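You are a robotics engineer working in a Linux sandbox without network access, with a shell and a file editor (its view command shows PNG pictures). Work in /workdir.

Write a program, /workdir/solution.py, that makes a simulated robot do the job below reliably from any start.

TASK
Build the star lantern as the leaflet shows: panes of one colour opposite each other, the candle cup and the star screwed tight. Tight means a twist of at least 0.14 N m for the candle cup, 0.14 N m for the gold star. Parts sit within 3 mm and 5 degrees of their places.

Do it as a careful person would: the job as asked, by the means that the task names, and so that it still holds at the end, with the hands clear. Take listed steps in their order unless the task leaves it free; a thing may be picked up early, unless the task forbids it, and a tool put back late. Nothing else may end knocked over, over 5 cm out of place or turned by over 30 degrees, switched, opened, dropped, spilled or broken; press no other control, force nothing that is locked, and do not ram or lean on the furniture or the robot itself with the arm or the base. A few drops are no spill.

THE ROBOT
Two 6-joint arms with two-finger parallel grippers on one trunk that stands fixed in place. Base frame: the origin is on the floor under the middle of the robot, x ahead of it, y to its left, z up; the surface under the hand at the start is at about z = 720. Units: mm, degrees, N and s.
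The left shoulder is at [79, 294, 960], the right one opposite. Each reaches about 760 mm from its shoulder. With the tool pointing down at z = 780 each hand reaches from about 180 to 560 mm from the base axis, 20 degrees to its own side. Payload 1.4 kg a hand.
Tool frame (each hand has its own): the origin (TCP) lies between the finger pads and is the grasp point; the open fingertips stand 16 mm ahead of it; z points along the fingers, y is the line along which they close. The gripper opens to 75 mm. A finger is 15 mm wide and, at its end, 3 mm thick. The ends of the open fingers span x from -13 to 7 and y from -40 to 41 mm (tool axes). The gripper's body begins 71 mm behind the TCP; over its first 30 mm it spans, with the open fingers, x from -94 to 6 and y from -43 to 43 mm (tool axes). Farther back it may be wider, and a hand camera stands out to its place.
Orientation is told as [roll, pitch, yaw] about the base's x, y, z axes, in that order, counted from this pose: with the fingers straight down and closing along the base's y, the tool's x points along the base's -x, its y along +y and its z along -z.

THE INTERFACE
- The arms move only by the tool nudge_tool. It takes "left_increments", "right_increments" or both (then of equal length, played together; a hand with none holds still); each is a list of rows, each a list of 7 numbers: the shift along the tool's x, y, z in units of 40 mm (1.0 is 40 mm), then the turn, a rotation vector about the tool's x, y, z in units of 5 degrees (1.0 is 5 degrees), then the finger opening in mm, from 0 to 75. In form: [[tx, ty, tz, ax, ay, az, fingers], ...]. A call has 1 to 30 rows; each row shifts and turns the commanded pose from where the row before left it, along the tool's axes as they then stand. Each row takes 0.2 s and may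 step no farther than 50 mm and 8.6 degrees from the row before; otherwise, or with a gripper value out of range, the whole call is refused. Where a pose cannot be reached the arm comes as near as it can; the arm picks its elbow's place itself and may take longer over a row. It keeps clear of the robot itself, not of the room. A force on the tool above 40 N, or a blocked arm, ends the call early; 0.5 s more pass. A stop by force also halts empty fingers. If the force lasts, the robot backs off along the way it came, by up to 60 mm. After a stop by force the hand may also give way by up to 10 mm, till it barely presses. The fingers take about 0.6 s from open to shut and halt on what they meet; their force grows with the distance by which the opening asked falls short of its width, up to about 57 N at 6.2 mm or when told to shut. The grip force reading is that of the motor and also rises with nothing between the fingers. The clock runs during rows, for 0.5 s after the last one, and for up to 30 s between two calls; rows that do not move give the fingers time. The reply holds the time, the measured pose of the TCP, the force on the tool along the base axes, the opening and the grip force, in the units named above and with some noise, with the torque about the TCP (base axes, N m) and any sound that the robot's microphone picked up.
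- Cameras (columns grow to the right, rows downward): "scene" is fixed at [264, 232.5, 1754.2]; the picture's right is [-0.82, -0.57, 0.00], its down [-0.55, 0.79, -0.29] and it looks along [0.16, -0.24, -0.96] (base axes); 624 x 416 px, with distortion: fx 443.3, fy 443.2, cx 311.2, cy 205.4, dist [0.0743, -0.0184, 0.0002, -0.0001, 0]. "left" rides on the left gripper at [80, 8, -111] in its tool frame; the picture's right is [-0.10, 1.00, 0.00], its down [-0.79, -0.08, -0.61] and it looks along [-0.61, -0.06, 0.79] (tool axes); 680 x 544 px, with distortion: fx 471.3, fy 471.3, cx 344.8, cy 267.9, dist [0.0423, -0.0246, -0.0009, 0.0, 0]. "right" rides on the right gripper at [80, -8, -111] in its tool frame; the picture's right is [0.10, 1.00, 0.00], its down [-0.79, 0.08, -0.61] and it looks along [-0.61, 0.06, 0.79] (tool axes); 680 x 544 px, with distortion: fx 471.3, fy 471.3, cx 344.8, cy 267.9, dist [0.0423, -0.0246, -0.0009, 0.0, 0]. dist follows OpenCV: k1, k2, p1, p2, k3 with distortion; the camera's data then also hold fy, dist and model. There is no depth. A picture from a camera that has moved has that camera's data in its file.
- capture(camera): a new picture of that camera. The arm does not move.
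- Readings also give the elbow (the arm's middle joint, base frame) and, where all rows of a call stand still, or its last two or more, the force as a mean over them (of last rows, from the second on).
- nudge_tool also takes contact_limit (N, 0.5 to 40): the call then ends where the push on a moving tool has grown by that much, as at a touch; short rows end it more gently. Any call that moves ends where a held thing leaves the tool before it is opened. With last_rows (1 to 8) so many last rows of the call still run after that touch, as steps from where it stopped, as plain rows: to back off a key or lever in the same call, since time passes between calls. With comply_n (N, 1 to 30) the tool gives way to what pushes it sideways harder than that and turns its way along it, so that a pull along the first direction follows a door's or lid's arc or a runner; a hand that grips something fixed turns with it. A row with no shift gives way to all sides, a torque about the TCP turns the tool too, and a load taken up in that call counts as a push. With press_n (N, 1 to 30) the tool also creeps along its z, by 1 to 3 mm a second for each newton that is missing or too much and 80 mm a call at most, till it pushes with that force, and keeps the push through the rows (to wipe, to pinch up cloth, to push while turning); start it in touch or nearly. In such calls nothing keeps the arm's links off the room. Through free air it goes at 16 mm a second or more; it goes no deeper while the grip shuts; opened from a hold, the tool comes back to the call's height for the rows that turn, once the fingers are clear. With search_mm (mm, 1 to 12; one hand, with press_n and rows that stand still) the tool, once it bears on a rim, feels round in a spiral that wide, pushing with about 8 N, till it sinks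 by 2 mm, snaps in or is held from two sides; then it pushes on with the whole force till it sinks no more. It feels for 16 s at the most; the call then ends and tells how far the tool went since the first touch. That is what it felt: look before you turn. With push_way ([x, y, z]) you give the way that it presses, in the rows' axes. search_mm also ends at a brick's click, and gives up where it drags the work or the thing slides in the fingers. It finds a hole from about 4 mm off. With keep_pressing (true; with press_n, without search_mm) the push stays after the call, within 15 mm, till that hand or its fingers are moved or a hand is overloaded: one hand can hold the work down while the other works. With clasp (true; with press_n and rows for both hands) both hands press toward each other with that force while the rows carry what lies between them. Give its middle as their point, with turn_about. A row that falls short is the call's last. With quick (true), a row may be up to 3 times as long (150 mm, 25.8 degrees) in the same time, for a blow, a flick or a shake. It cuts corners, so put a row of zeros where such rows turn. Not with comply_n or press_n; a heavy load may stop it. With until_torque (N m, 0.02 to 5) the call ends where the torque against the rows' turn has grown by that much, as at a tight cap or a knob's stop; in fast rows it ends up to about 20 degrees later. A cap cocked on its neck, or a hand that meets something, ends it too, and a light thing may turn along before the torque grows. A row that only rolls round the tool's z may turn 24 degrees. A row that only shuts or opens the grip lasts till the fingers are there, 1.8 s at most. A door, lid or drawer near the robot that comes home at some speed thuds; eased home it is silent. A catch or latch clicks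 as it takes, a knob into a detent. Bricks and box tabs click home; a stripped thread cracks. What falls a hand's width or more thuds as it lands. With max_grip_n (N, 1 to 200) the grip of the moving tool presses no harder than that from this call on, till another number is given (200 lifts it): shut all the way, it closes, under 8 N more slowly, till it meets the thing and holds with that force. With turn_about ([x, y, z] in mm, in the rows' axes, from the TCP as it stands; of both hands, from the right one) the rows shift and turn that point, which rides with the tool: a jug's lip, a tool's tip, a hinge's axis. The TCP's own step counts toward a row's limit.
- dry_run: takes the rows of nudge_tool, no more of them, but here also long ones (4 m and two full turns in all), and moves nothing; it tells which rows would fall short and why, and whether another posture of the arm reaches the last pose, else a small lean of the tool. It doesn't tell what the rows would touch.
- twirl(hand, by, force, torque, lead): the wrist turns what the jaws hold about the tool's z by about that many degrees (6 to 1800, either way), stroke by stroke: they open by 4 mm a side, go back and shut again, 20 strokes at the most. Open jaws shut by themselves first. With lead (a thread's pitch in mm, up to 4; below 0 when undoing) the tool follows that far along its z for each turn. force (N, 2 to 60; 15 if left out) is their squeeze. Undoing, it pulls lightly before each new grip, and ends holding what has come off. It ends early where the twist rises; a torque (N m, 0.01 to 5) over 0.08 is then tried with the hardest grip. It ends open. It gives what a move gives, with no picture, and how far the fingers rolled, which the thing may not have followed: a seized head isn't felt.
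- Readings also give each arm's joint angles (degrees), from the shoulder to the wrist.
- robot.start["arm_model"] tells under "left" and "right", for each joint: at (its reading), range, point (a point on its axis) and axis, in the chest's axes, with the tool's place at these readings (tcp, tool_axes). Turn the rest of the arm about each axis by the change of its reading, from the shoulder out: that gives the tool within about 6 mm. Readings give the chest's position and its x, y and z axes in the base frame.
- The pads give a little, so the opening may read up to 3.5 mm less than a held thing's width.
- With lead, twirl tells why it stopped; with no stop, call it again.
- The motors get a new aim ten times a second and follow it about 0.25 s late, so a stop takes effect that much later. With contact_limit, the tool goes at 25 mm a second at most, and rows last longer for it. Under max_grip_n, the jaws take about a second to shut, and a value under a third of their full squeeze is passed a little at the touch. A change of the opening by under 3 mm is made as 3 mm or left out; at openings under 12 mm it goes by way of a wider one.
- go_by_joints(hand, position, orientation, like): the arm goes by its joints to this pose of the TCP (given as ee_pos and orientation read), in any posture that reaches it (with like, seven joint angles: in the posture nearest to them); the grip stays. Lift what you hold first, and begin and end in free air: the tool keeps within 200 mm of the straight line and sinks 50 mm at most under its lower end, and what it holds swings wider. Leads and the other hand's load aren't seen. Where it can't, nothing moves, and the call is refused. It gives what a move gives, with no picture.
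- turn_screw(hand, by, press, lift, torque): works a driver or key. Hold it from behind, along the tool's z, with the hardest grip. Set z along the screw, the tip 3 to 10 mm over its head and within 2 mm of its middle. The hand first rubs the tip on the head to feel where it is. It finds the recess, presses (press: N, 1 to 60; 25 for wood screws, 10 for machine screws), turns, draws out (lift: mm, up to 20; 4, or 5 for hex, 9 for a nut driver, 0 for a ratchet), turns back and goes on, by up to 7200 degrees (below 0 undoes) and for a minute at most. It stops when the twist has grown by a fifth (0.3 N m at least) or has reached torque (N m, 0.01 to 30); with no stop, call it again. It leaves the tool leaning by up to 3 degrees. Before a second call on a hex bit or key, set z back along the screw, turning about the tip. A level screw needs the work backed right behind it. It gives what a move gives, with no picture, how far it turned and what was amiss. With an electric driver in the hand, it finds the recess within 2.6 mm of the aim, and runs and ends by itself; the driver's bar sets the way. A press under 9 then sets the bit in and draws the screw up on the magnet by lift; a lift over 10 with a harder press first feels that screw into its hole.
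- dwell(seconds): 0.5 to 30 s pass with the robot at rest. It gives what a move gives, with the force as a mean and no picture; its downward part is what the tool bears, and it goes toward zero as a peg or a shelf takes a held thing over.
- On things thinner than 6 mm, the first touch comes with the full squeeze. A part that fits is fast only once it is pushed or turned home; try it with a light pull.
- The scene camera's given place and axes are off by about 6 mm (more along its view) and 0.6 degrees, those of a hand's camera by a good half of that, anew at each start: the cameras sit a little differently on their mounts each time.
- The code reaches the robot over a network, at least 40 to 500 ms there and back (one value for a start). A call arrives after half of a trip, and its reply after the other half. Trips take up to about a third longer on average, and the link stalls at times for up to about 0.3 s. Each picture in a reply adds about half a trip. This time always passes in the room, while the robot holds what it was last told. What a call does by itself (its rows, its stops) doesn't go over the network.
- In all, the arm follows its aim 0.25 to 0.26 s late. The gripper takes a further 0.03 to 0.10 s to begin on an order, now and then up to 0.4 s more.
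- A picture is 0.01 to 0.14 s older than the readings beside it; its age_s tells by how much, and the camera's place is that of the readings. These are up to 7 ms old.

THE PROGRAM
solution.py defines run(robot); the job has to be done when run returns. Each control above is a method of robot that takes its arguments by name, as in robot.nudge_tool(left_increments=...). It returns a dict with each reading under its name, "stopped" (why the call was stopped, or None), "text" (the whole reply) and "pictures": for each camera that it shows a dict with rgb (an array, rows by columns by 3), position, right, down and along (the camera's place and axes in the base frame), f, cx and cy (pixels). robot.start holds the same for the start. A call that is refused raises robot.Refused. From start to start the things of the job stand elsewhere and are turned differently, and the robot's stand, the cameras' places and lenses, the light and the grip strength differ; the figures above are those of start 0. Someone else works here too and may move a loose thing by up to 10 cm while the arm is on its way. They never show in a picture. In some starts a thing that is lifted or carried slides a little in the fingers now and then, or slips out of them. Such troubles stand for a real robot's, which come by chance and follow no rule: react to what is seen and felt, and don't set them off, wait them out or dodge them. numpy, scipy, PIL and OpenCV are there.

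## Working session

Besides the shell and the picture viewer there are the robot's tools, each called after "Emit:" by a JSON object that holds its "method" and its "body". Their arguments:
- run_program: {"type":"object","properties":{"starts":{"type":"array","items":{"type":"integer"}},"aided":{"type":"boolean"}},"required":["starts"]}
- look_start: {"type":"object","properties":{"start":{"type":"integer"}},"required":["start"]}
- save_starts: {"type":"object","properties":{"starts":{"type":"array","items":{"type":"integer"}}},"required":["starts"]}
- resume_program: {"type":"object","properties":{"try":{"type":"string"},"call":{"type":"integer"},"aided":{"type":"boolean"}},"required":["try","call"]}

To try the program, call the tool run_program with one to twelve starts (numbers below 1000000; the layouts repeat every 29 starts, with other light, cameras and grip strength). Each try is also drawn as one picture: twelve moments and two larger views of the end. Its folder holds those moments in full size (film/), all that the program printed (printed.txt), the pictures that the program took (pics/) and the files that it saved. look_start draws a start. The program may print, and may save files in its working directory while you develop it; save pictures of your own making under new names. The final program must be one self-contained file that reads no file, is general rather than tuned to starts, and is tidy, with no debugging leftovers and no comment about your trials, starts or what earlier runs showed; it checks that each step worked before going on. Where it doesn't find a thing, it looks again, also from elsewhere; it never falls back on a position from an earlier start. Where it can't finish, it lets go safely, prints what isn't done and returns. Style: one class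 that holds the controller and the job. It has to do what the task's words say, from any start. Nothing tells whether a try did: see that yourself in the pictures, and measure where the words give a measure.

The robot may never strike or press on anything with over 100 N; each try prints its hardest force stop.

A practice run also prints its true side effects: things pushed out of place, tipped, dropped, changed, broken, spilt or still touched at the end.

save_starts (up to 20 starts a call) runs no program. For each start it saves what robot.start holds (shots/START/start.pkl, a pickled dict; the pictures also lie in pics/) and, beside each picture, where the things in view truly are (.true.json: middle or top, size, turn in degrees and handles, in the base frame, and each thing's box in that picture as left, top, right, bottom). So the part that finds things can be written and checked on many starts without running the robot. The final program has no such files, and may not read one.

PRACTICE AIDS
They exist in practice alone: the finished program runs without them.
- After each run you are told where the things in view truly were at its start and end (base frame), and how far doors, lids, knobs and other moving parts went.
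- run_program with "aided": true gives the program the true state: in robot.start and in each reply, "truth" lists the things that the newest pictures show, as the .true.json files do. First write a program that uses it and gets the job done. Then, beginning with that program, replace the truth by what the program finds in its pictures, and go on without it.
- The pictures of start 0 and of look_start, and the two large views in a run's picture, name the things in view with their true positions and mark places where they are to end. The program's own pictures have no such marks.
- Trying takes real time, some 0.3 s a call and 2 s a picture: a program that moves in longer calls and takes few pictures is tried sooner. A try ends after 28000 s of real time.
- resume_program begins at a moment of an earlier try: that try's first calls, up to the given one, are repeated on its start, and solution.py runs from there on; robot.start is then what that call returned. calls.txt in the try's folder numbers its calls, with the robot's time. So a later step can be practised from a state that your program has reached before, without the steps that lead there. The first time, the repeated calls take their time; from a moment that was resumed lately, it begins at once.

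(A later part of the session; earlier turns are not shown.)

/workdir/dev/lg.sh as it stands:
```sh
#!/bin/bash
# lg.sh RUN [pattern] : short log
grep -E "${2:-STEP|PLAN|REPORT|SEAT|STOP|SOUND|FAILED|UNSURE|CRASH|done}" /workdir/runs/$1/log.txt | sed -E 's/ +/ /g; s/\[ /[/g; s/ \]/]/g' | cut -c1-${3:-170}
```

Emit:
{"method": "run_program", "body": {"starts": [58,61,67,68,83,84,59,62,86,60], "aided": true}}

```text
start 58: the program ran to its end; ended at 2101 s after 1150 calls; force stops 0; side effects: farol pane is still touched; picture: runs/033_start58/film.png
truly, at the start (base frame, mm): short candle middle [415.0, -103.0, 765.0], turned -8.0 degrees; grooved post middle [430.0, 210.0, 807.0], turned -90.0 degrees; grooved post middle [430.0, 270.0, 807.0], turned -90.0 degrees; grooved post middle [430.0, 330.0, 807.0], turned -90.0 degrees; grooved post middle [430.0, 390.0, 807.0], turned -90.0 degrees; red pane middle [440.0, -217.0, 793.0], turned 0.0 degrees; green pane middle [440.0, -269.0, 793.0], turned 0.0 degrees; red pane middle [440.0, -321.0, 793.0], turned 0.0 degrees; green pane middle [440.0, -373.0, 793.0], turned 0.0 degrees; top frame middle [588.0, 276.0, 738.0], turned -38.0 degrees; tin roof middle [600.0, -240.0, 768.0], turned -90.0 degrees; candle cup middle [415.0, -41.0, 744.0], turned -148.0 degrees; gold star middle [357.0, -75.0, 737.0], turned 36.0 degrees; lantern board middle [515.0, 10.0, 734.0], turned -90.0 degrees; lantern base middle [560.0, 10.0, 742.0], turned -90.0 degrees
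truly, at the end (base frame, mm): short candle middle [416.0, -103.0, 765.0], turned -8.0 degrees; grooved post middle [509.0, 61.0, 811.0], turned 90.0 degrees; grooved post middle [610.0, 61.0, 811.0], turned 1.0 degrees; grooved post middle [510.0, -39.0, 811.0], turned -180.0 degrees; grooved post middle [610.0, -39.0, 811.0], turned -90.0 degrees; red pane middle [610.0, 11.0, 811.0], turned 89.0 degrees; green pane middle [441.0, -270.0, 793.0], turned 0.0 degrees; red pane middle [509.0, 11.0, 811.0], turned 91.0 degrees; green pane middle [558.0, 61.0, 931.0], turned -1.0 degrees; top frame middle [588.0, 276.0, 738.0], turned -38.0 degrees; tin roof middle [601.0, -240.0, 768.0], turned -90.0 degrees; candle cup middle [416.0, -41.0, 744.0], turned -148.0 degrees; gold star middle [357.0, -75.0, 737.0], turned 36.0 degrees; lantern base middle [560.0, 11.0, 742.0], turned -90.0 degrees; lantern board middle [516.0, 10.0, 734.0], turned -90.0 degrees; lantern leaflet middle [820.0, 107.0, 853.0], turned -84.0 degrees
done 241 calls 542.9 s cpu 64
putback True
579 Setback: the pane has left its grooves
706 Setback: the pane has left its grooves
952 Setback: the pane does not go in
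956 Setback: there is no place to watch the pane from
1030 Setback: the pane has left its grooves
CRASH 10 TimeoutError('time limit')

start 61: the program ran to its end; ended at 1201 s after 726 calls; force stops 0; side effects: none; picture: runs/033_start61/film.png
truly, at the start (base frame, mm): short candle middle [463.0, -28.0, 765.0], turned -177.0 degrees; grooved post middle [430.0, 260.0, 807.0], turned -90.0 degrees; grooved post middle [430.0, 320.0, 807.0], turned -90.0 degrees; grooved post middle [430.0, 380.0, 807.0], turned -90.0 degrees; grooved post middle [430.0, 440.0, 807.0], turned -90.0 degrees; red pane middle [440.0, -167.0, 793.0], turned 0.0 degrees; green pane middle [440.0, -219.0, 793.0], turned 0.0 degrees; red pane middle [440.0, -271.0, 793.0], turned 0.0 degrees; green pane middle [440.0, -323.0, 793.0], turned 0.0 degrees; top frame middle [632.0, 377.0, 738.0], turned 36.0 degrees; tin roof middle [599.0, -232.0, 768.0], turned 73.0 degrees; candle cup middle [521.0, 159.0, 744.0], turned 13.0 degrees; gold star middle [453.0, -82.0, 737.0], turned 46.0 degrees; lantern board middle [515.0, 60.0, 734.0], turned -90.0 degrees; lantern base middle [560.0, 60.0, 742.0], turned -90.0 degrees
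truly, at the end (base frame, mm): short candle middle [463.0, -28.0, 765.0], turned -177.0 degrees; grooved post middle [509.0, 111.0, 811.0], turned 90.0 degrees; grooved post middle [609.0, 111.0, 811.0], turned 0.0 degrees; grooved post middle [509.0, 10.0, 811.0], turned -180.0 degrees; grooved post middle [609.0, 10.0, 811.0], turned -92.0 degrees; red pane middle [609.0, 60.0, 811.0], turned 91.0 degrees; green pane middle [559.0, 111.0, 811.0], turned 0.0 degrees; red pane middle [510.0, 61.0, 811.0], turned 90.0 degrees; green pane middle [560.0, 11.0, 811.0], turned 1.0 degrees; top frame middle [632.0, 377.0, 738.0], turned 36.0 degrees; tin roof middle [599.0, -232.0, 768.0], turned 73.0 degrees; candle cup middle [521.0, 159.0, 744.0], turned 13.0 degrees; gold star middle [451.0, -83.0, 737.0], turned 46.0 degrees
done 241 calls 468.8 s cpu 71
putback True
done 726 calls 1201.1 s cpu 146

start 67: the program ran to its end; ended at 1508 s after 932 calls; force stops 0; side effects: none; picture: runs/033_start67/film.png
truly, at the start (base frame, mm): short candle middle [480.0, -104.0, 765.0], turned 78.0 degrees; grooved post middle [380.0, 210.0, 807.0], turned -90.0 degrees; grooved post middle [380.0, 270.0, 807.0], turned -90.0 degrees; grooved post middle [380.0, 330.0, 807.0], turned -90.0 degrees; grooved post middle [380.0, 390.0, 807.0], turned -90.0 degrees; red pane middle [390.0, -217.0, 793.0], turned 0.0 degrees; green pane middle [390.0, -269.0, 793.0], turned 0.0 degrees; red pane middle [390.0, -321.0, 793.0], turned 0.0 degrees; green pane middle [390.0, -373.0, 793.0], turned 0.0 degrees; top frame middle [553.0, 329.0, 738.0], turned 103.0 degrees; tin roof middle [533.0, -259.0, 768.0], turned -169.0 degrees; candle cup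 middle [390.0, -8.0, 744.0], turned -122.0 degrees; gold star middle [412.0, -107.0, 737.0], turned 85.0 degrees; lantern board middle [465.0, 10.0, 734.0], turned -90.0 degrees; lantern base middle [510.0, 10.0, 742.0], turned -90.0 degrees
truly, at the end (base frame, mm): grooved post middle [459.0, 60.0, 811.0], turned 89.0 degrees; grooved post middle [459.0, -40.0, 811.0], turned -180.0 degrees; grooved post middle [559.0, 60.0, 811.0], turned 4.0 degrees; grooved post middle [560.0, -40.0, 811.0], turned -89.0 degrees; red pane middle [510.0, 60.0, 811.0], turned 0.0 degrees; green pane middle [509.0, -40.0, 811.0], turned 0.0 degrees; red pane middle [459.0, 9.0, 811.0], turned 90.0 degrees; green pane middle [560.0, 10.0, 811.0], turned 90.0 degrees; tin roof middle [533.0, -259.0, 768.0], turned -169.0 degrees; candle cup middle [390.0, -8.0, 744.0], turned -122.0 degrees; gold star middle [411.0, -109.0, 737.0], turned 85.0 degrees
done 252 calls 503.1 s cpu 67
putback True
done 932 calls 1507.9 s cpu 160

start 68: the program ran to its end; ended at 1303 s after 732 calls; force stops 0; side effects: none; picture: runs/033_start68/film.png
truly, at the start (base frame, mm): short candle middle [478.0, -187.0, 765.0], turned -147.0 degrees; grooved post middle [530.0, 110.0, 807.0], turned -90.0 degrees; grooved post middle [530.0, 170.0, 807.0], turned -90.0 degrees; grooved post middle [530.0, 230.0, 807.0], turned -90.0 degrees; grooved post middle [530.0, 290.0, 807.0], turned -90.0 degrees; red pane middle [540.0, -317.0, 793.0], turned 0.0 degrees; green pane middle [540.0, -369.0, 793.0], turned 0.0 degrees; red pane middle [540.0, -421.0, 793.0], turned 0.0 degrees; green pane middle [540.0, -473.0, 793.0], turned 0.0 degrees; top frame middle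 [743.0, 214.0, 738.0], turned -180.0 degrees; tin roof middle [703.0, -415.0, 768.0], turned 28.0 degrees; candle cup middle [516.0, -136.0, 744.0], turned 131.0 degrees; gold star middle [552.0, -196.0, 737.0], turned -171.0 degrees
truly, at the end (base frame, mm): short candle middle [478.0, -187.0, 765.0], turned -147.0 degrees; grooved post middle [609.0, -140.0, 811.0], turned 180.0 degrees; grooved post middle [709.0, -140.0, 811.0], turned -89.0 degrees; grooved post middle [710.0, -40.0, 811.0], turned -1.0 degrees; grooved post middle [609.0, -40.0, 811.0], turned 89.0 degrees; red pane middle [709.0, -90.0, 811.0], turned 89.0 degrees; green pane middle [660.0, -40.0, 811.0], turned 0.0 degrees; red pane middle [610.0, -89.0, 811.0], turned 90.0 degrees; green pane middle [659.0, -140.0, 811.0], turned 0.0 degrees; top frame middle [743.0, 214.0, 738.0], turned -180.0 degrees; tin roof middle [703.0, -415.0, 768.0], turned 28.0 degrees; candle cup middle [516.0, -136.0, 744.0], turned 131.0 degrees; gold star middle [551.0, -196.0, 737.0], turned -171.0 degrees
done 364 calls 691.3 s cpu 83
putback True
done 732 calls 1302.8 s cpu 139

start 83: the program ran to its end; ended at 1424 s after 682 calls; force stops 0; side effects: none; picture: runs/033_start83/film.png
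truly, at the start (base frame, mm): short candle middle [461.0, -100.0, 765.0], turned -13.0 degrees; grooved post middle [530.0, 210.0, 807.0], turned -90.0 degrees; grooved post middle [530.0, 270.0, 807.0], turned -90.0 degrees; grooved post middle [530.0, 330.0, 807.0], turned -90.0 degrees; grooved post middle [530.0, 390.0, 807.0], turned -90.0 degrees; red pane middle [540.0, -217.0, 793.0], turned 0.0 degrees; green pane middle [540.0, -269.0, 793.0], turned 0.0 degrees; red pane middle [540.0, -321.0, 793.0], turned 0.0 degrees; green pane middle [540.0, -373.0, 793.0], turned 0.0 degrees; top frame middle [728.0, 319.0, 738.0], turned -101.0 degrees; tin roof middle [692.0, -290.0, 768.0], turned 82.0 degrees; candle cup middle [538.0, 40.0, 744.0], turned 12.0 degrees; gold star middle [476.0, -53.0, 737.0], turned 14.0 degrees
truly, at the end (base frame, mm): short candle middle [461.0, -100.0, 765.0], turned -13.0 degrees; grooved post middle [610.0, -40.0, 811.0], turned 179.0 degrees; grooved post middle [611.0, 60.0, 811.0], turned 90.0 degrees; grooved post middle [711.0, 59.0, 811.0], turned 90.0 degrees; grooved post middle [710.0, -40.0, 811.0], turned -90.0 degrees; red pane middle [710.0, 10.0, 811.0], turned 90.0 degrees; green pane middle [659.0, -40.0, 811.0], turned -1.0 degrees; red pane middle [611.0, 10.0, 811.0], turned 89.0 degrees; green pane middle [661.0, 60.0, 811.0], turned 0.0 degrees; top frame middle [728.0, 319.0, 738.0], turned -101.0 degrees; tin roof middle [692.0, -290.0, 768.0], turned 82.0 degrees; candle cup middle [538.0, 40.0, 744.0], turned 12.0 degrees; gold star middle [476.0, -53.0, 737.0], turned 14.0 degrees
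done 320 calls 730.6 s cpu 86
putback True
done 682 calls 1423.6 s cpu 141

start 84: the program ran to its end; ended at 1928 s after 1111 calls; force stops 0; side effects: none; picture: runs/033_start84/film.png
truly, at the start (base frame, mm): short candle middle [434.0, -196.0, 765.0], turned -1.0 degrees; grooved post middle [480.0, 60.0, 807.0], turned -90.0 degrees; grooved post middle [480.0, 120.0, 807.0], turned -90.0 degrees; grooved post middle [480.0, 180.0, 807.0], turned -90.0 degrees; grooved post middle [480.0, 240.0, 807.0], turned -90.0 degrees; red pane middle [490.0, -367.0, 793.0], turned 0.0 degrees; green pane middle [490.0, -419.0, 793.0], turned 0.0 degrees; red pane middle [490.0, -471.0, 793.0], turned 0.0 degrees; green pane middle [490.0, -523.0, 793.0], turned 0.0 degrees; top frame middle [679.0, 143.0, 738.0], turned -108.0 degrees; tin roof middle [691.0, -469.0, 768.0], turned -115.0 degrees; candle cup middle [493.0, -7.0, 744.0], turned 78.0 degrees; gold star middle [380.0, -278.0, 729.0], turned -172.0 degrees; lantern board middle [565.0, -140.0, 734.0], turned -90.0 degrees; lantern base middle [610.0, -140.0, 742.0], turned -90.0 degrees
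truly, at the end (base frame, mm): short candle middle [435.0, -196.0, 765.0], turned -1.0 degrees; grooved post middle [560.0, -190.0, 811.0], turned -180.0 degrees; grooved post middle [660.0, -90.0, 811.0], turned -1.0 degrees; grooved post middle [665.0, -190.0, 812.0], turned -90.0 degrees; grooved post middle [559.0, -90.0, 811.0], turned 90.0 degrees; red pane middle [646.0, -220.0, 787.0], turned -35.0 degrees; green pane middle [542.0, -405.0, 750.0], turned -10.0 degrees; red pane middle [491.0, -471.0, 793.0], turned 0.0 degrees; green pane middle [491.0, -518.0, 793.0], turned 0.0 degrees; top frame middle [679.0, 143.0, 738.0], turned -107.0 degrees; tin roof middle [692.0, -469.0, 768.0], turned -115.0 degrees; candle cup middle [493.0, -7.0, 744.0], turned 78.0 degrees; gold star middle [380.0, -278.0, 729.0], turned -172.0 degrees
done 290 calls 587.1 s cpu 78
587 Setback: the pane does not go in
putback True
744 Setback: the grip on the pane has missed
772 Setback: the grip on the pane has missed
871 Setback: the pane is not on its seat
913 Setback: the pane is not to be found
945 Setback: the pane is not to be found
977 Setback: the pane is not to be found
1009 Setback: the pane is not to be found
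1041 Setback: the pane is not to be found
1073 Setback: the pane is not to be found
1107 Setback: the pane is not to be found
FAILED 8 the far red pane

start 59: the program ran to its end; ended at 1110 s after 615 calls; force stops 0; side effects: none; picture: runs/033_start59/film.png
truly, at the start (base frame, mm): short candle middle [411.0, -105.0, 765.0], turned 36.0 degrees; grooved post middle [480.0, 160.0, 807.0], turned -90.0 degrees; grooved post middle [480.0, 220.0, 807.0], turned -90.0 degrees; grooved post middle [480.0, 280.0, 807.0], turned -90.0 degrees; grooved post middle [480.0, 340.0, 807.0], turned -90.0 degrees; red pane middle [490.0, -267.0, 793.0], turned 0.0 degrees; green pane middle [490.0, -319.0, 793.0], turned 0.0 degrees; red pane middle [490.0, -371.0, 793.0], turned 0.0 degrees; green pane middle [490.0, -423.0, 793.0], turned 0.0 degrees; top frame middle [637.0, 226.0, 738.0], turned 114.0 degrees; tin roof middle [664.0, -382.0, 768.0], turned 120.0 degrees; candle cup middle [532.0, 101.0, 744.0], turned -60.0 degrees; gold star middle [395.0, -184.0, 735.0], turned -26.0 degrees; lantern board middle [565.0, -40.0, 734.0], turned -90.0 degrees; lantern base middle [610.0, -40.0, 742.0], turned -90.0 degrees
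truly, at the end (base frame, mm): short candle middle [411.0, -105.0, 765.0], turned 36.0 degrees; grooved post middle [663.0, -90.0, 811.0], turned -89.0 degrees; grooved post middle [660.0, 10.0, 811.0], turned -1.0 degrees; grooved post middle [559.0, 10.0, 811.0], turned 89.0 degrees; grooved post middle [559.0, -90.0, 811.0], turned 177.0 degrees; red pane middle [643.0, -121.0, 787.0], turned -43.0 degrees; green pane middle [490.0, -320.0, 793.0], turned 0.0 degrees; red pane middle [490.0, -372.0, 793.0], turned 0.0 degrees; green pane middle [490.0, -418.0, 793.0], turned 0.0 degrees; top frame middle [637.0, 226.0, 738.0], turned 114.0 degrees; tin roof middle [664.0, -382.0, 768.0], turned 120.0 degrees; candle cup middle [532.0, 101.0, 744.0], turned -60.0 degrees; gold star middle [394.0, -184.0, 735.0], turned -29.0 degrees
done 246 calls 534.5 s cpu 64
putback True
605 Setback: the pane is not on its seat
613 Setback: no grip reaches the pane
615 Setback: no grip reaches the pane
615 Setback: no grip reaches the pane
615 Setback: no grip reaches the pane
615 Setback: no grip reaches the pane
615 Setback: no grip reaches the pane
615 Setback: no grip reaches the pane
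615 Setback: no grip reaches the pane
615 Setback: no grip reaches the pane
FAILED 8 the far red pane

start 62: the program ran to its end; ended at 1366 s after 714 calls; force stops 0; side effects: none; picture: runs/033_start62/film.png
truly, at the start (base frame, mm): short candle middle [469.0, -160.0, 765.0], turned -24.0 degrees; grooved post middle [480.0, 110.0, 807.0], turned -90.0 degrees; grooved post middle [480.0, 170.0, 807.0], turned -90.0 degrees; grooved post middle [480.0, 230.0, 807.0], turned -90.0 degrees; grooved post middle [480.0, 290.0, 807.0], turned -90.0 degrees; red pane middle [490.0, -317.0, 793.0], turned 0.0 degrees; green pane middle [490.0, -369.0, 793.0], turned 0.0 degrees; red pane middle [490.0, -421.0, 793.0], turned 0.0 degrees; green pane middle [490.0, -473.0, 793.0], turned 0.0 degrees; top frame middle [660.0, 198.0, 738.0], turned 90.0 degrees; tin roof middle [656.0, -440.0, 768.0], turned -158.0 degrees; candle cup middle [570.0, 49.0, 744.0], turned -30.0 degrees; gold star middle [397.0, -146.0, 733.0], turned 112.0 degrees; lantern board middle [565.0, -90.0, 734.0], turned -90.0 degrees; lantern base middle [610.0, -90.0, 742.0], turned -90.0 degrees
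truly, at the end (base frame, mm): short candle middle [469.0, -160.0, 765.0], turned -24.0 degrees; grooved post middle [559.0, -140.0, 811.0], turned 180.0 degrees; grooved post middle [659.0, -140.0, 811.0], turned -89.0 degrees; grooved post middle [659.0, -40.0, 811.0], turned 0.0 degrees; grooved post middle [559.0, -40.0, 811.0], turned 90.0 degrees; red pane middle [559.0, -89.0, 811.0], turned 90.0 degrees; green pane middle [609.0, -40.0, 811.0], turned 0.0 degrees; red pane middle [660.0, -89.0, 811.0], turned 90.0 degrees; green pane middle [608.0, -141.0, 811.0], turned 0.0 degrees; top frame middle [660.0, 198.0, 738.0], turned 90.0 degrees; tin roof middle [656.0, -440.0, 768.0], turned -158.0 degrees; candle cup middle [570.0, 49.0, 744.0], turned -30.0 degrees; gold star middle [397.0, -145.0, 733.0], turned 110.0 degrees
done 298 calls 642.8 s cpu 79
putback True
done 714 calls 1365.6 s cpu 140

start 86: the program ran to its end; ended at 1613 s after 1001 calls; force stops 0; side effects: none; picture: runs/033_start86/film.png
truly, at the start (base frame, mm): short candle middle [469.0, -255.0, 765.0], turned -163.0 degrees; grooved post middle [480.0, 60.0, 807.0], turned -90.0 degrees; grooved post middle [480.0, 120.0, 807.0], turned -90.0 degrees; grooved post middle [480.0, 180.0, 807.0], turned -90.0 degrees; grooved post middle [480.0, 240.0, 807.0], turned -90.0 degrees; red pane middle [490.0, -367.0, 793.0], turned 0.0 degrees; green pane middle [490.0, -419.0, 793.0], turned 0.0 degrees; red pane middle [490.0, -471.0, 793.0], turned 0.0 degrees; green pane middle [490.0, -523.0, 793.0], turned 0.0 degrees; top frame middle [658.0, 157.0, 738.0], turned 129.0 degrees; tin roof middle [629.0, -447.0, 768.0], turned -174.0 degrees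; candle cup middle [470.0, -22.0, 744.0], turned -75.0 degrees; gold star middle [530.0, -280.0, 756.0], turned -90.0 degrees
truly, at the end (base frame, mm): short candle middle [469.0, -255.0, 765.0], turned -163.0 degrees; grooved post middle [561.0, -190.0, 811.0], turned 179.0 degrees; grooved post middle [636.0, -89.0, 757.0], turned 75.0 degrees; grooved post middle [661.0, -190.0, 811.0], turned -89.0 degrees; grooved post middle [560.0, -90.0, 811.0], turned -179.0 degrees; red pane middle [710.0, 20.0, 730.0], turned 156.0 degrees; green pane middle [490.0, -417.0, 793.0], turned 1.0 degrees; red pane middle [592.0, 55.0, 741.0], turned 14.0 degrees; green pane middle [490.0, -524.0, 793.0], turned 0.0 degrees; top frame middle [659.0, 157.0, 738.0], turned 129.0 degrees; tin roof middle [629.0, -447.0, 768.0], turned -174.0 degrees; candle cup middle [471.0, -22.0, 744.0], turned -75.0 degrees; gold star middle [530.0, -280.0, 756.0], turned -90.0 degrees
391 Setback: the post does not go in
done 504 calls 906.3 s cpu 130
putback True
841 Setback: the pane is not on its seat
984 Setback: the pane is not on its seat
996 Setback: no grip reaches the pane
1001 Setback: no grip reaches the pane
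1001 Setback: no grip reaches the pane
1001 Setback: no grip reaches the pane
1001 Setback: no grip reaches the pane
1001 Setback: no grip reaches the pane
1001 Setback: no grip reaches the pane
1001 Setback: no grip reaches the pane
FAILED 8 the far red pane

start 60: the program ran to its end; ended at 2101 s after 1395 calls; force stops 0; side effects: farol pane is still touched; picture: runs/033_start60/film.png
truly, at the start (base frame, mm): short candle middle [460.0, -70.0, 765.0], turned -121.0 degrees; grooved post middle [430.0, 210.0, 807.0], turned -90.0 degrees; grooved post middle [430.0, 270.0, 807.0], turned -90.0 degrees; grooved post middle [430.0, 330.0, 807.0], turned -90.0 degrees; grooved post middle [430.0, 390.0, 807.0], turned -90.0 degrees; red pane middle [440.0, -217.0, 793.0], turned 0.0 degrees; green pane middle [440.0, -269.0, 793.0], turned 0.0 degrees; red pane middle [440.0, -321.0, 793.0], turned 0.0 degrees; green pane middle [440.0, -373.0, 793.0], turned 0.0 degrees; top frame middle [593.0, 271.0, 738.0], turned -42.0 degrees; tin roof middle [599.0, -330.0, 768.0], turned 54.0 degrees; candle cup middle [463.0, 58.0, 744.0], turned -95.0 degrees; gold star middle [371.0, -73.0, 737.0], turned -115.0 degrees; lantern board middle [515.0, 10.0, 734.0], turned -90.0 degrees; lantern base middle [560.0, 10.0, 742.0], turned -90.0 degrees
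truly, at the end (base frame, mm): short candle middle [460.0, -70.0, 765.0], turned -121.0 degrees; grooved post middle [509.0, 60.0, 811.0], turned 90.0 degrees; grooved post middle [610.0, 60.0, 811.0], turned 1.0 degrees; grooved post middle [509.0, -40.0, 811.0], turned -180.0 degrees; grooved post middle [610.0, -40.0, 811.0], turned -90.0 degrees; red pane middle [610.0, 9.0, 811.0], turned -90.0 degrees; green pane middle [440.0, -270.0, 793.0], turned 0.0 degrees; red pane middle [510.0, 9.0, 811.0], turned 90.0 degrees; green pane middle [444.0, -222.0, 818.0], turned -6.0 degrees; top frame middle [593.0, 271.0, 738.0], turned -42.0 degrees; tin roof middle [599.0, -330.0, 768.0], turned 54.0 degrees; candle cup middle [463.0, 58.0, 744.0], turned -95.0 degrees; gold star middle [370.0, -75.0, 737.0], turned -115.0 degrees; lantern board middle [515.0, 10.0, 734.0], turned -90.0 degrees; lantern base middle [560.0, 10.0, 742.0], turned -90.0 degrees; yellow t-shirt middle [685.0, -532.0, 758.0], its own corners (two of the hem, then the upper outer ends) [[687.0, -605.0, 721.0], [677.0, -544.0, 721.0], [771.0, -477.0, 721.0], [605.0, -586.0, 721.0]], the middle of its top edge [687.0, -452.0, 732.0], 18% lying open
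done 285 calls 551.2 s cpu 79
putback True
362 Setback: a goal of the right arm is out of reach
362 Setback: a goal of the right arm is out of reach
1070 Setback: the pane has left its grooves
1250 Setback: the pane has left its grooves
CRASH 10 TimeoutError('time limit')
```

```bash
cd /workdir; for r in 59 84 86 62 68 83 61 67 58 60; do echo "== $r"; dev/lg.sh 033_start$r "STEP|PLAN|REPORT|SEAT| IN |SOUND" 125 | awk '/STEP 8/{f=1} /STEP 9/{f=0} f' | grep -v "no grip\|not to be" | head -9; done
```

```text
== 59
[312 662s] STEP 8 the far red pane cpu 77 MB 181
[312 662s] PLAN pane right 3.49 grip [0. 0. 110.] tilt 70 berth h128 lean20 cpu 0
[399 795s] off IN False [2.78 0.99 -0.89 0.06 -0.55 -0.15] F [-4.9 -0.9 1.9] aim-q [0. 2.42 0. 0.51 0.03 0.] w 2.1
[410 809s] off IN False [1.42 0.33 -0.61 0.25 0.23 -0.31] F [-9.9 -1. 0.8] aim-q [0. 2.36 0.3 -0. -0.01 -0.11] w 2.1
[426 830s] off IN False [0.06 0.35 -1.05 0.29 0.08 -0.15] F [-4.9 -1.3 2.5] aim-q [0. 2.51 0.06 -0. -0. -0.11] w 2.1
[461 878s] off IN False [2.6 1.02 -0.48 0.3 -0.6 0.28] F [-7.7 -1.3 2.1] aim-q [0. 2.58 -0.38 1.01 -0. 0.] w 2.1
[497 922s] off IN False [0.74 0.98 -0.7 0.24 0.22 -0.1] F [-11.9 -0.8 -0.1] aim-q [0. 2.36 0.34 -0.17 -0.09 -0.55] w 2.1
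[507 935s] off IN False [0.85 0.51 0.14 -0.03 -0.06 0.32] F [-4.2 -1.5 2.7] aim-q [-0.01 2.6 -0. 0.1 -0. -0.03] w 2.1
[543 983s] off IN False [0.21 0.3 -1.17 -0.26 -0.21 0.07] F [-9. -1.1 0.5] aim-q [-0.01 2.45 0.04 0.19 -0. 0.01] w 2.1
== 84
[720 1153s] STEP 8 the far red pane cpu 159 MB 176
[720 1153s] PLAN pane right 3.94 grip [0. 0. 110.] tilt 60 berth h128 lean24 cpu 0
[744 1194s] REPORT Setback: the grip on the pane has missed
[750 1210s] PLAN pane right 4.08 grip [0. 0. 110.] tilt 55 berth h128 lean24 cpu 0
[772 1244s] REPORT Setback: the grip on the pane has missed
[777 1260s] PLAN pane right 4.45 grip [0. 0. 102.] tilt 65 berth h128 lean24 cpu 0
[848 1358s] off IN True [-0.5 1.09 -3.65 0.07 0.33 0.14] F [-1.5 0.3 2.1] aim-q [0. 2.24 -0.04 0.08 -0.01 0.] w 2.1
[871 1400s] SEAT pane 0.05 [-0.44 -0.06 -0.34 0.01 -0.04 -0.08]
[871 1400s] REPORT Setback: the pane is not on its seat
== 86
[594 1046s] STEP 8 the far red pane cpu 145 MB 195
[594 1046s] PLAN pane right 3.82 grip [15. 0. 110.] tilt 60 berth h128 lean24 cpu 0
[681 1160s] off IN False [2.55 0.31 0.59 -0.09 -0.45 -0.19] F [1.7 -0.4 3.2] aim-q [0. 2.47 -0.06 0.67 -0. 0.09] w 2.1
[720 1202s] off IN False [0.93 0.91 0.35 -0.46 -0.89 0.28] F [-2.5 -1.1 2.9] aim-q [0. 2.63 -0.34 0.54 -0. 0.06] w 2.1
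[773 1258s] off IN False [-2.73 1.36 -5.19 -2.12 -0.09 2.57] F [-2.3 -0.3 1.6] aim-q [0. 1.95 0.1 -0.06 -0. 0.01] w 2.1
[818 1310s] off IN True [0.94 -0.83 -3.71 -0.16 -0.55 0.12] F [-11.6 2. -0.8] aim-q [0. 2.01 0.01 0.13 -0. -0.25] w 2.1
[841 1350s] SEAT pane 0.28 [-0.35 -0.44 -0.08 -0.03 0.01 0.09]
[841 1350s] REPORT Setback: the pane is not on its seat
[853 1383s] PLAN pane right 3.87 grip [0. 0. 110.] tilt 50 berth h128 lean24 cpu 0
== 62
[360 762s] STEP 8 the far red pane cpu 91 MB 191
[360 762s] PLAN pane right 3.67 grip [0. 0. 110.] tilt 65 berth h128 lean20 cpu 0
[464 917s] off IN False [8.14 1.11 0.11 0.3 -1.1 -0.54] F [3.1 -0.1 2.8] aim-q [0. 2.32 -0.61 2.32 -0.05 -0.] w 2.0
[490 947s] off IN True [1.13 0.13 -4.49 -0.04 -0.12 0.12] F [-8.1 0. -0.9] aim-q [0. 2.05 -0.65 0.85 -0.02 0.] w 2.0
[500 966s] SEAT pane 0.65 [-0.04 0.05 0.33 0. 0.09 0.63]
== 68
[421 795s] STEP 8 the far red pane cpu 92 MB 181
[421 795s] PLAN pane right 3.98 grip [0. 0. 110.] tilt 60 berth h128 lean36 cpu 0
[492 898s] off IN True [1.54 0.75 -2.21 0.13 -0.11 0.02] F [-5.6 -1. 1.5] aim-q [0. 2.09 0.11 0.37 -0. 0.05] w 2.1
[502 917s] SEAT pane 0.76 [-0.62 -0.23 0.03 0.06 -0.29 -0.36]
== 83
[374 844s] STEP 8 the far red pane cpu 95 MB 182
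[374 844s] PLAN pane right 3.68 grip [-15. 0. 110.] tilt 70 berth h128 lean32 cpu 0
[422 930s] off IN True [0.24 -0.99 -1.73 -0.01 -0.11 0.12] F [-10.2 -2.3 0.2] aim-q [0. 2.52 -0.07 0.12 -0. -0.02] w 2.0
[432 950s] SEAT pane 0.65 [-0.17 -0.21 -0.05 0.29 -0.21 0.92]
== 61
[345 620s] STEP 8 the far red pane cpu 90 MB 201
[345 620s] PLAN pane right 3.58 grip [0. 0. 110.] tilt 75 berth h128 lean8 cpu 0
[404 718s] off IN False [-0.04 0.71 -1.22 0.24 -0.1 0.04] F [-4.2 -2.3 2.6] aim-q [0. 2.68 -0.21 0.31 -0.06 0.1] w 1.9
[414 728s] off IN False [0.03 -0.12 -1.64 -0.16 0.28 0.34] F [-13.6 -6.6 0.1] aim-q [0. 2.61 -0.24 0.44 -0.02 0.01] w 1.9
[431 745s] off IN True [-1.28 -1.55 -8.73 -0.63 0.17 -0.04] F [-10.2 -3.7 -1.7] aim-q [0. 2.04 -0.57 0.38 -0.01 0.09] w 1.9
[441 758s] SEAT pane 0.53 [-0.02 -0.21 0.15 0.11 0.17 -0.76]
== 67
[319 626s] STEP 8 the far red pane cpu 80 MB 182
[319 626s] PLAN pane right 3.68 grip [0. 0. 110.] tilt 50 berth h128 lean8 cpu 1
[390 733s] off IN False [0.18 0.43 -1.03 0.36 -0.06 0.27] F [-0.1 -0.5 2.7] aim-q [0. 2.59 -0.25 0.34 -0. 0.] w 2.1
[543 918s] off IN False [-2.74 -1.55 -15.74 -0.78 1.05 0.42] F [-8.7 -2.8 -2.5] aim-q [0. 1.31 -0.49 0.03 -0.01 0.01] w 2.1
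[584 973s] off IN False [1.5 -0.04 -1.15 -0.15 -0.06 -0.27] F [-10.7 -3.3 -0.3] aim-q [0. 2.6 -0.59 0.81 -0. 0.] w 2.1
[610 1002s] off IN True [-0.99 -0.12 -7.69 -0.53 0.07 0.07] F [-8.1 -2.8 -1.9] aim-q [0. 1.74 -0.23 0.19 -0. 0.] w 2.1
[620 1019s] SEAT pane 0.5 [0.23 -0.31 0.15 0.06 0.22 -0.42]
== 58
[306 684s] STEP 8 the far red pane cpu 76 MB 201
[306 684s] PLAN pane right 3.34 grip [0. 0. 102.] tilt 70 berth h128 lean8 cpu 0
[405 841s] off IN True [0.57 0.88 -6.44 -0.5 0.06 -0.24] F [-8.7 -3. -1.1] aim-q [0. 2.02 -0.24 0.47 -0.01 -0.] w 1.9
[415 859s] SEAT pane 0.53 [-0.06 0.06 -0.13 -0.11 0.24 0.5]
== 60
[347 668s] STEP 8 the far red pane cpu 88 MB 205
[347 668s] PLAN pane right 2.95 grip [15. 0. 118.] tilt 70 berth h128 lean8 cpu 0
[362 697s] REPORT Setback: a goal of the right arm is out of reach
[362 697s] PLAN pane right 3.15 grip [15. 0. 118.] tilt 70 berth h128 lean8 cpu 0
[362 697s] REPORT Setback: a goal of the right arm is out of reach
[414 767s] off IN True [-2.28 -0.82 -6.14 0.05 0.98 0.18] F [-2.9 -0.4 2.9] aim-q [0. 1.2 -0.08 0.31 0. -0.] w 2.0
[421 778s] PLAN pane left 3.46 grip [0. 0. 110.] tilt 75 berth h128 lean8 cpu 0
[515 919s] off IN False [0.66 0.21 -0.18 -0.17 -0.02 0.3] F [-2.6 1.2 2.4] aim-q [0. 2.61 -0. 0.27 0. -0.12] w 2.0
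[528 934s] off IN False [0.73 -0.28 -0.29 -0.19 0.62 0.38] F [-6.6 1.8 1.9] aim-q [0. 2.61 -0. 0.24 0.01 -0.12] w 2.0
```

```bash
cd /workdir; ls; ls runs | tail -30; wc -l src/*; cat dev/lg.sh dev/seg.sh
```

```text
__pycache__
dev
pics
runs
shots
solution.py
src
start0
t
tmp
031_start11
031_start14
031_start26
031_start3
031_start4
031_start5
031_start6
031_start9
032_start29
032_start30
032_start31
032_start32
032_start33
032_start38
032_start39
032_start40
032_start50
032_start54
032_start55
032_start57
033_start58
033_start59
033_start60
033_start61
033_start62
033_start67
033_start68
033_start83
033_start84
033_start86
    62 src/a_const.py
   139 src/a_head.py
   129 src/a_parts.py
    33 src/b0_init.py
   184 src/b_arm.py
    45 src/b_kin.py
   150 src/b_plan.py
   276 src/c_look.py
   219 src/c_vision.py
    78 src/d_survey.py
   165 src/e_choose.py
   169 src/e_grip.py
   264 src/f_fit.py
    83 src/f_screw.py
   143 src/f_steps.py
     4 src/z_run.py
  2143 total
#!/bin/bash
# lg.sh RUN [pattern] : short log
grep -E "${2:-STEP|PLAN|REPORT|SEAT|STOP|SOUND|FAILED|UNSURE|CRASH|done}" /workdir/runs/$1/log.txt | sed -E 's/ +/ /g; s/\[ /[/g; s/ \]/]/g' | cut -c1-${3:-170}
#!/bin/bash
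# seg.sh RUN from to [pattern] [width]
awk -F'[][ ]' -v a=$2 -v b=$3 '$2>=a && $2<=b' /workdir/runs/$1/log.txt | grep -E "${4:-.}" | grep -vE "look \w+ (sure|fair)|CHECKP" | sed -E 's/ +/ /g; s/\[ /[/g; s/ \]/]/g; s/ [0-9]+s\]/]/' | cut -c1-${5:-170}
```

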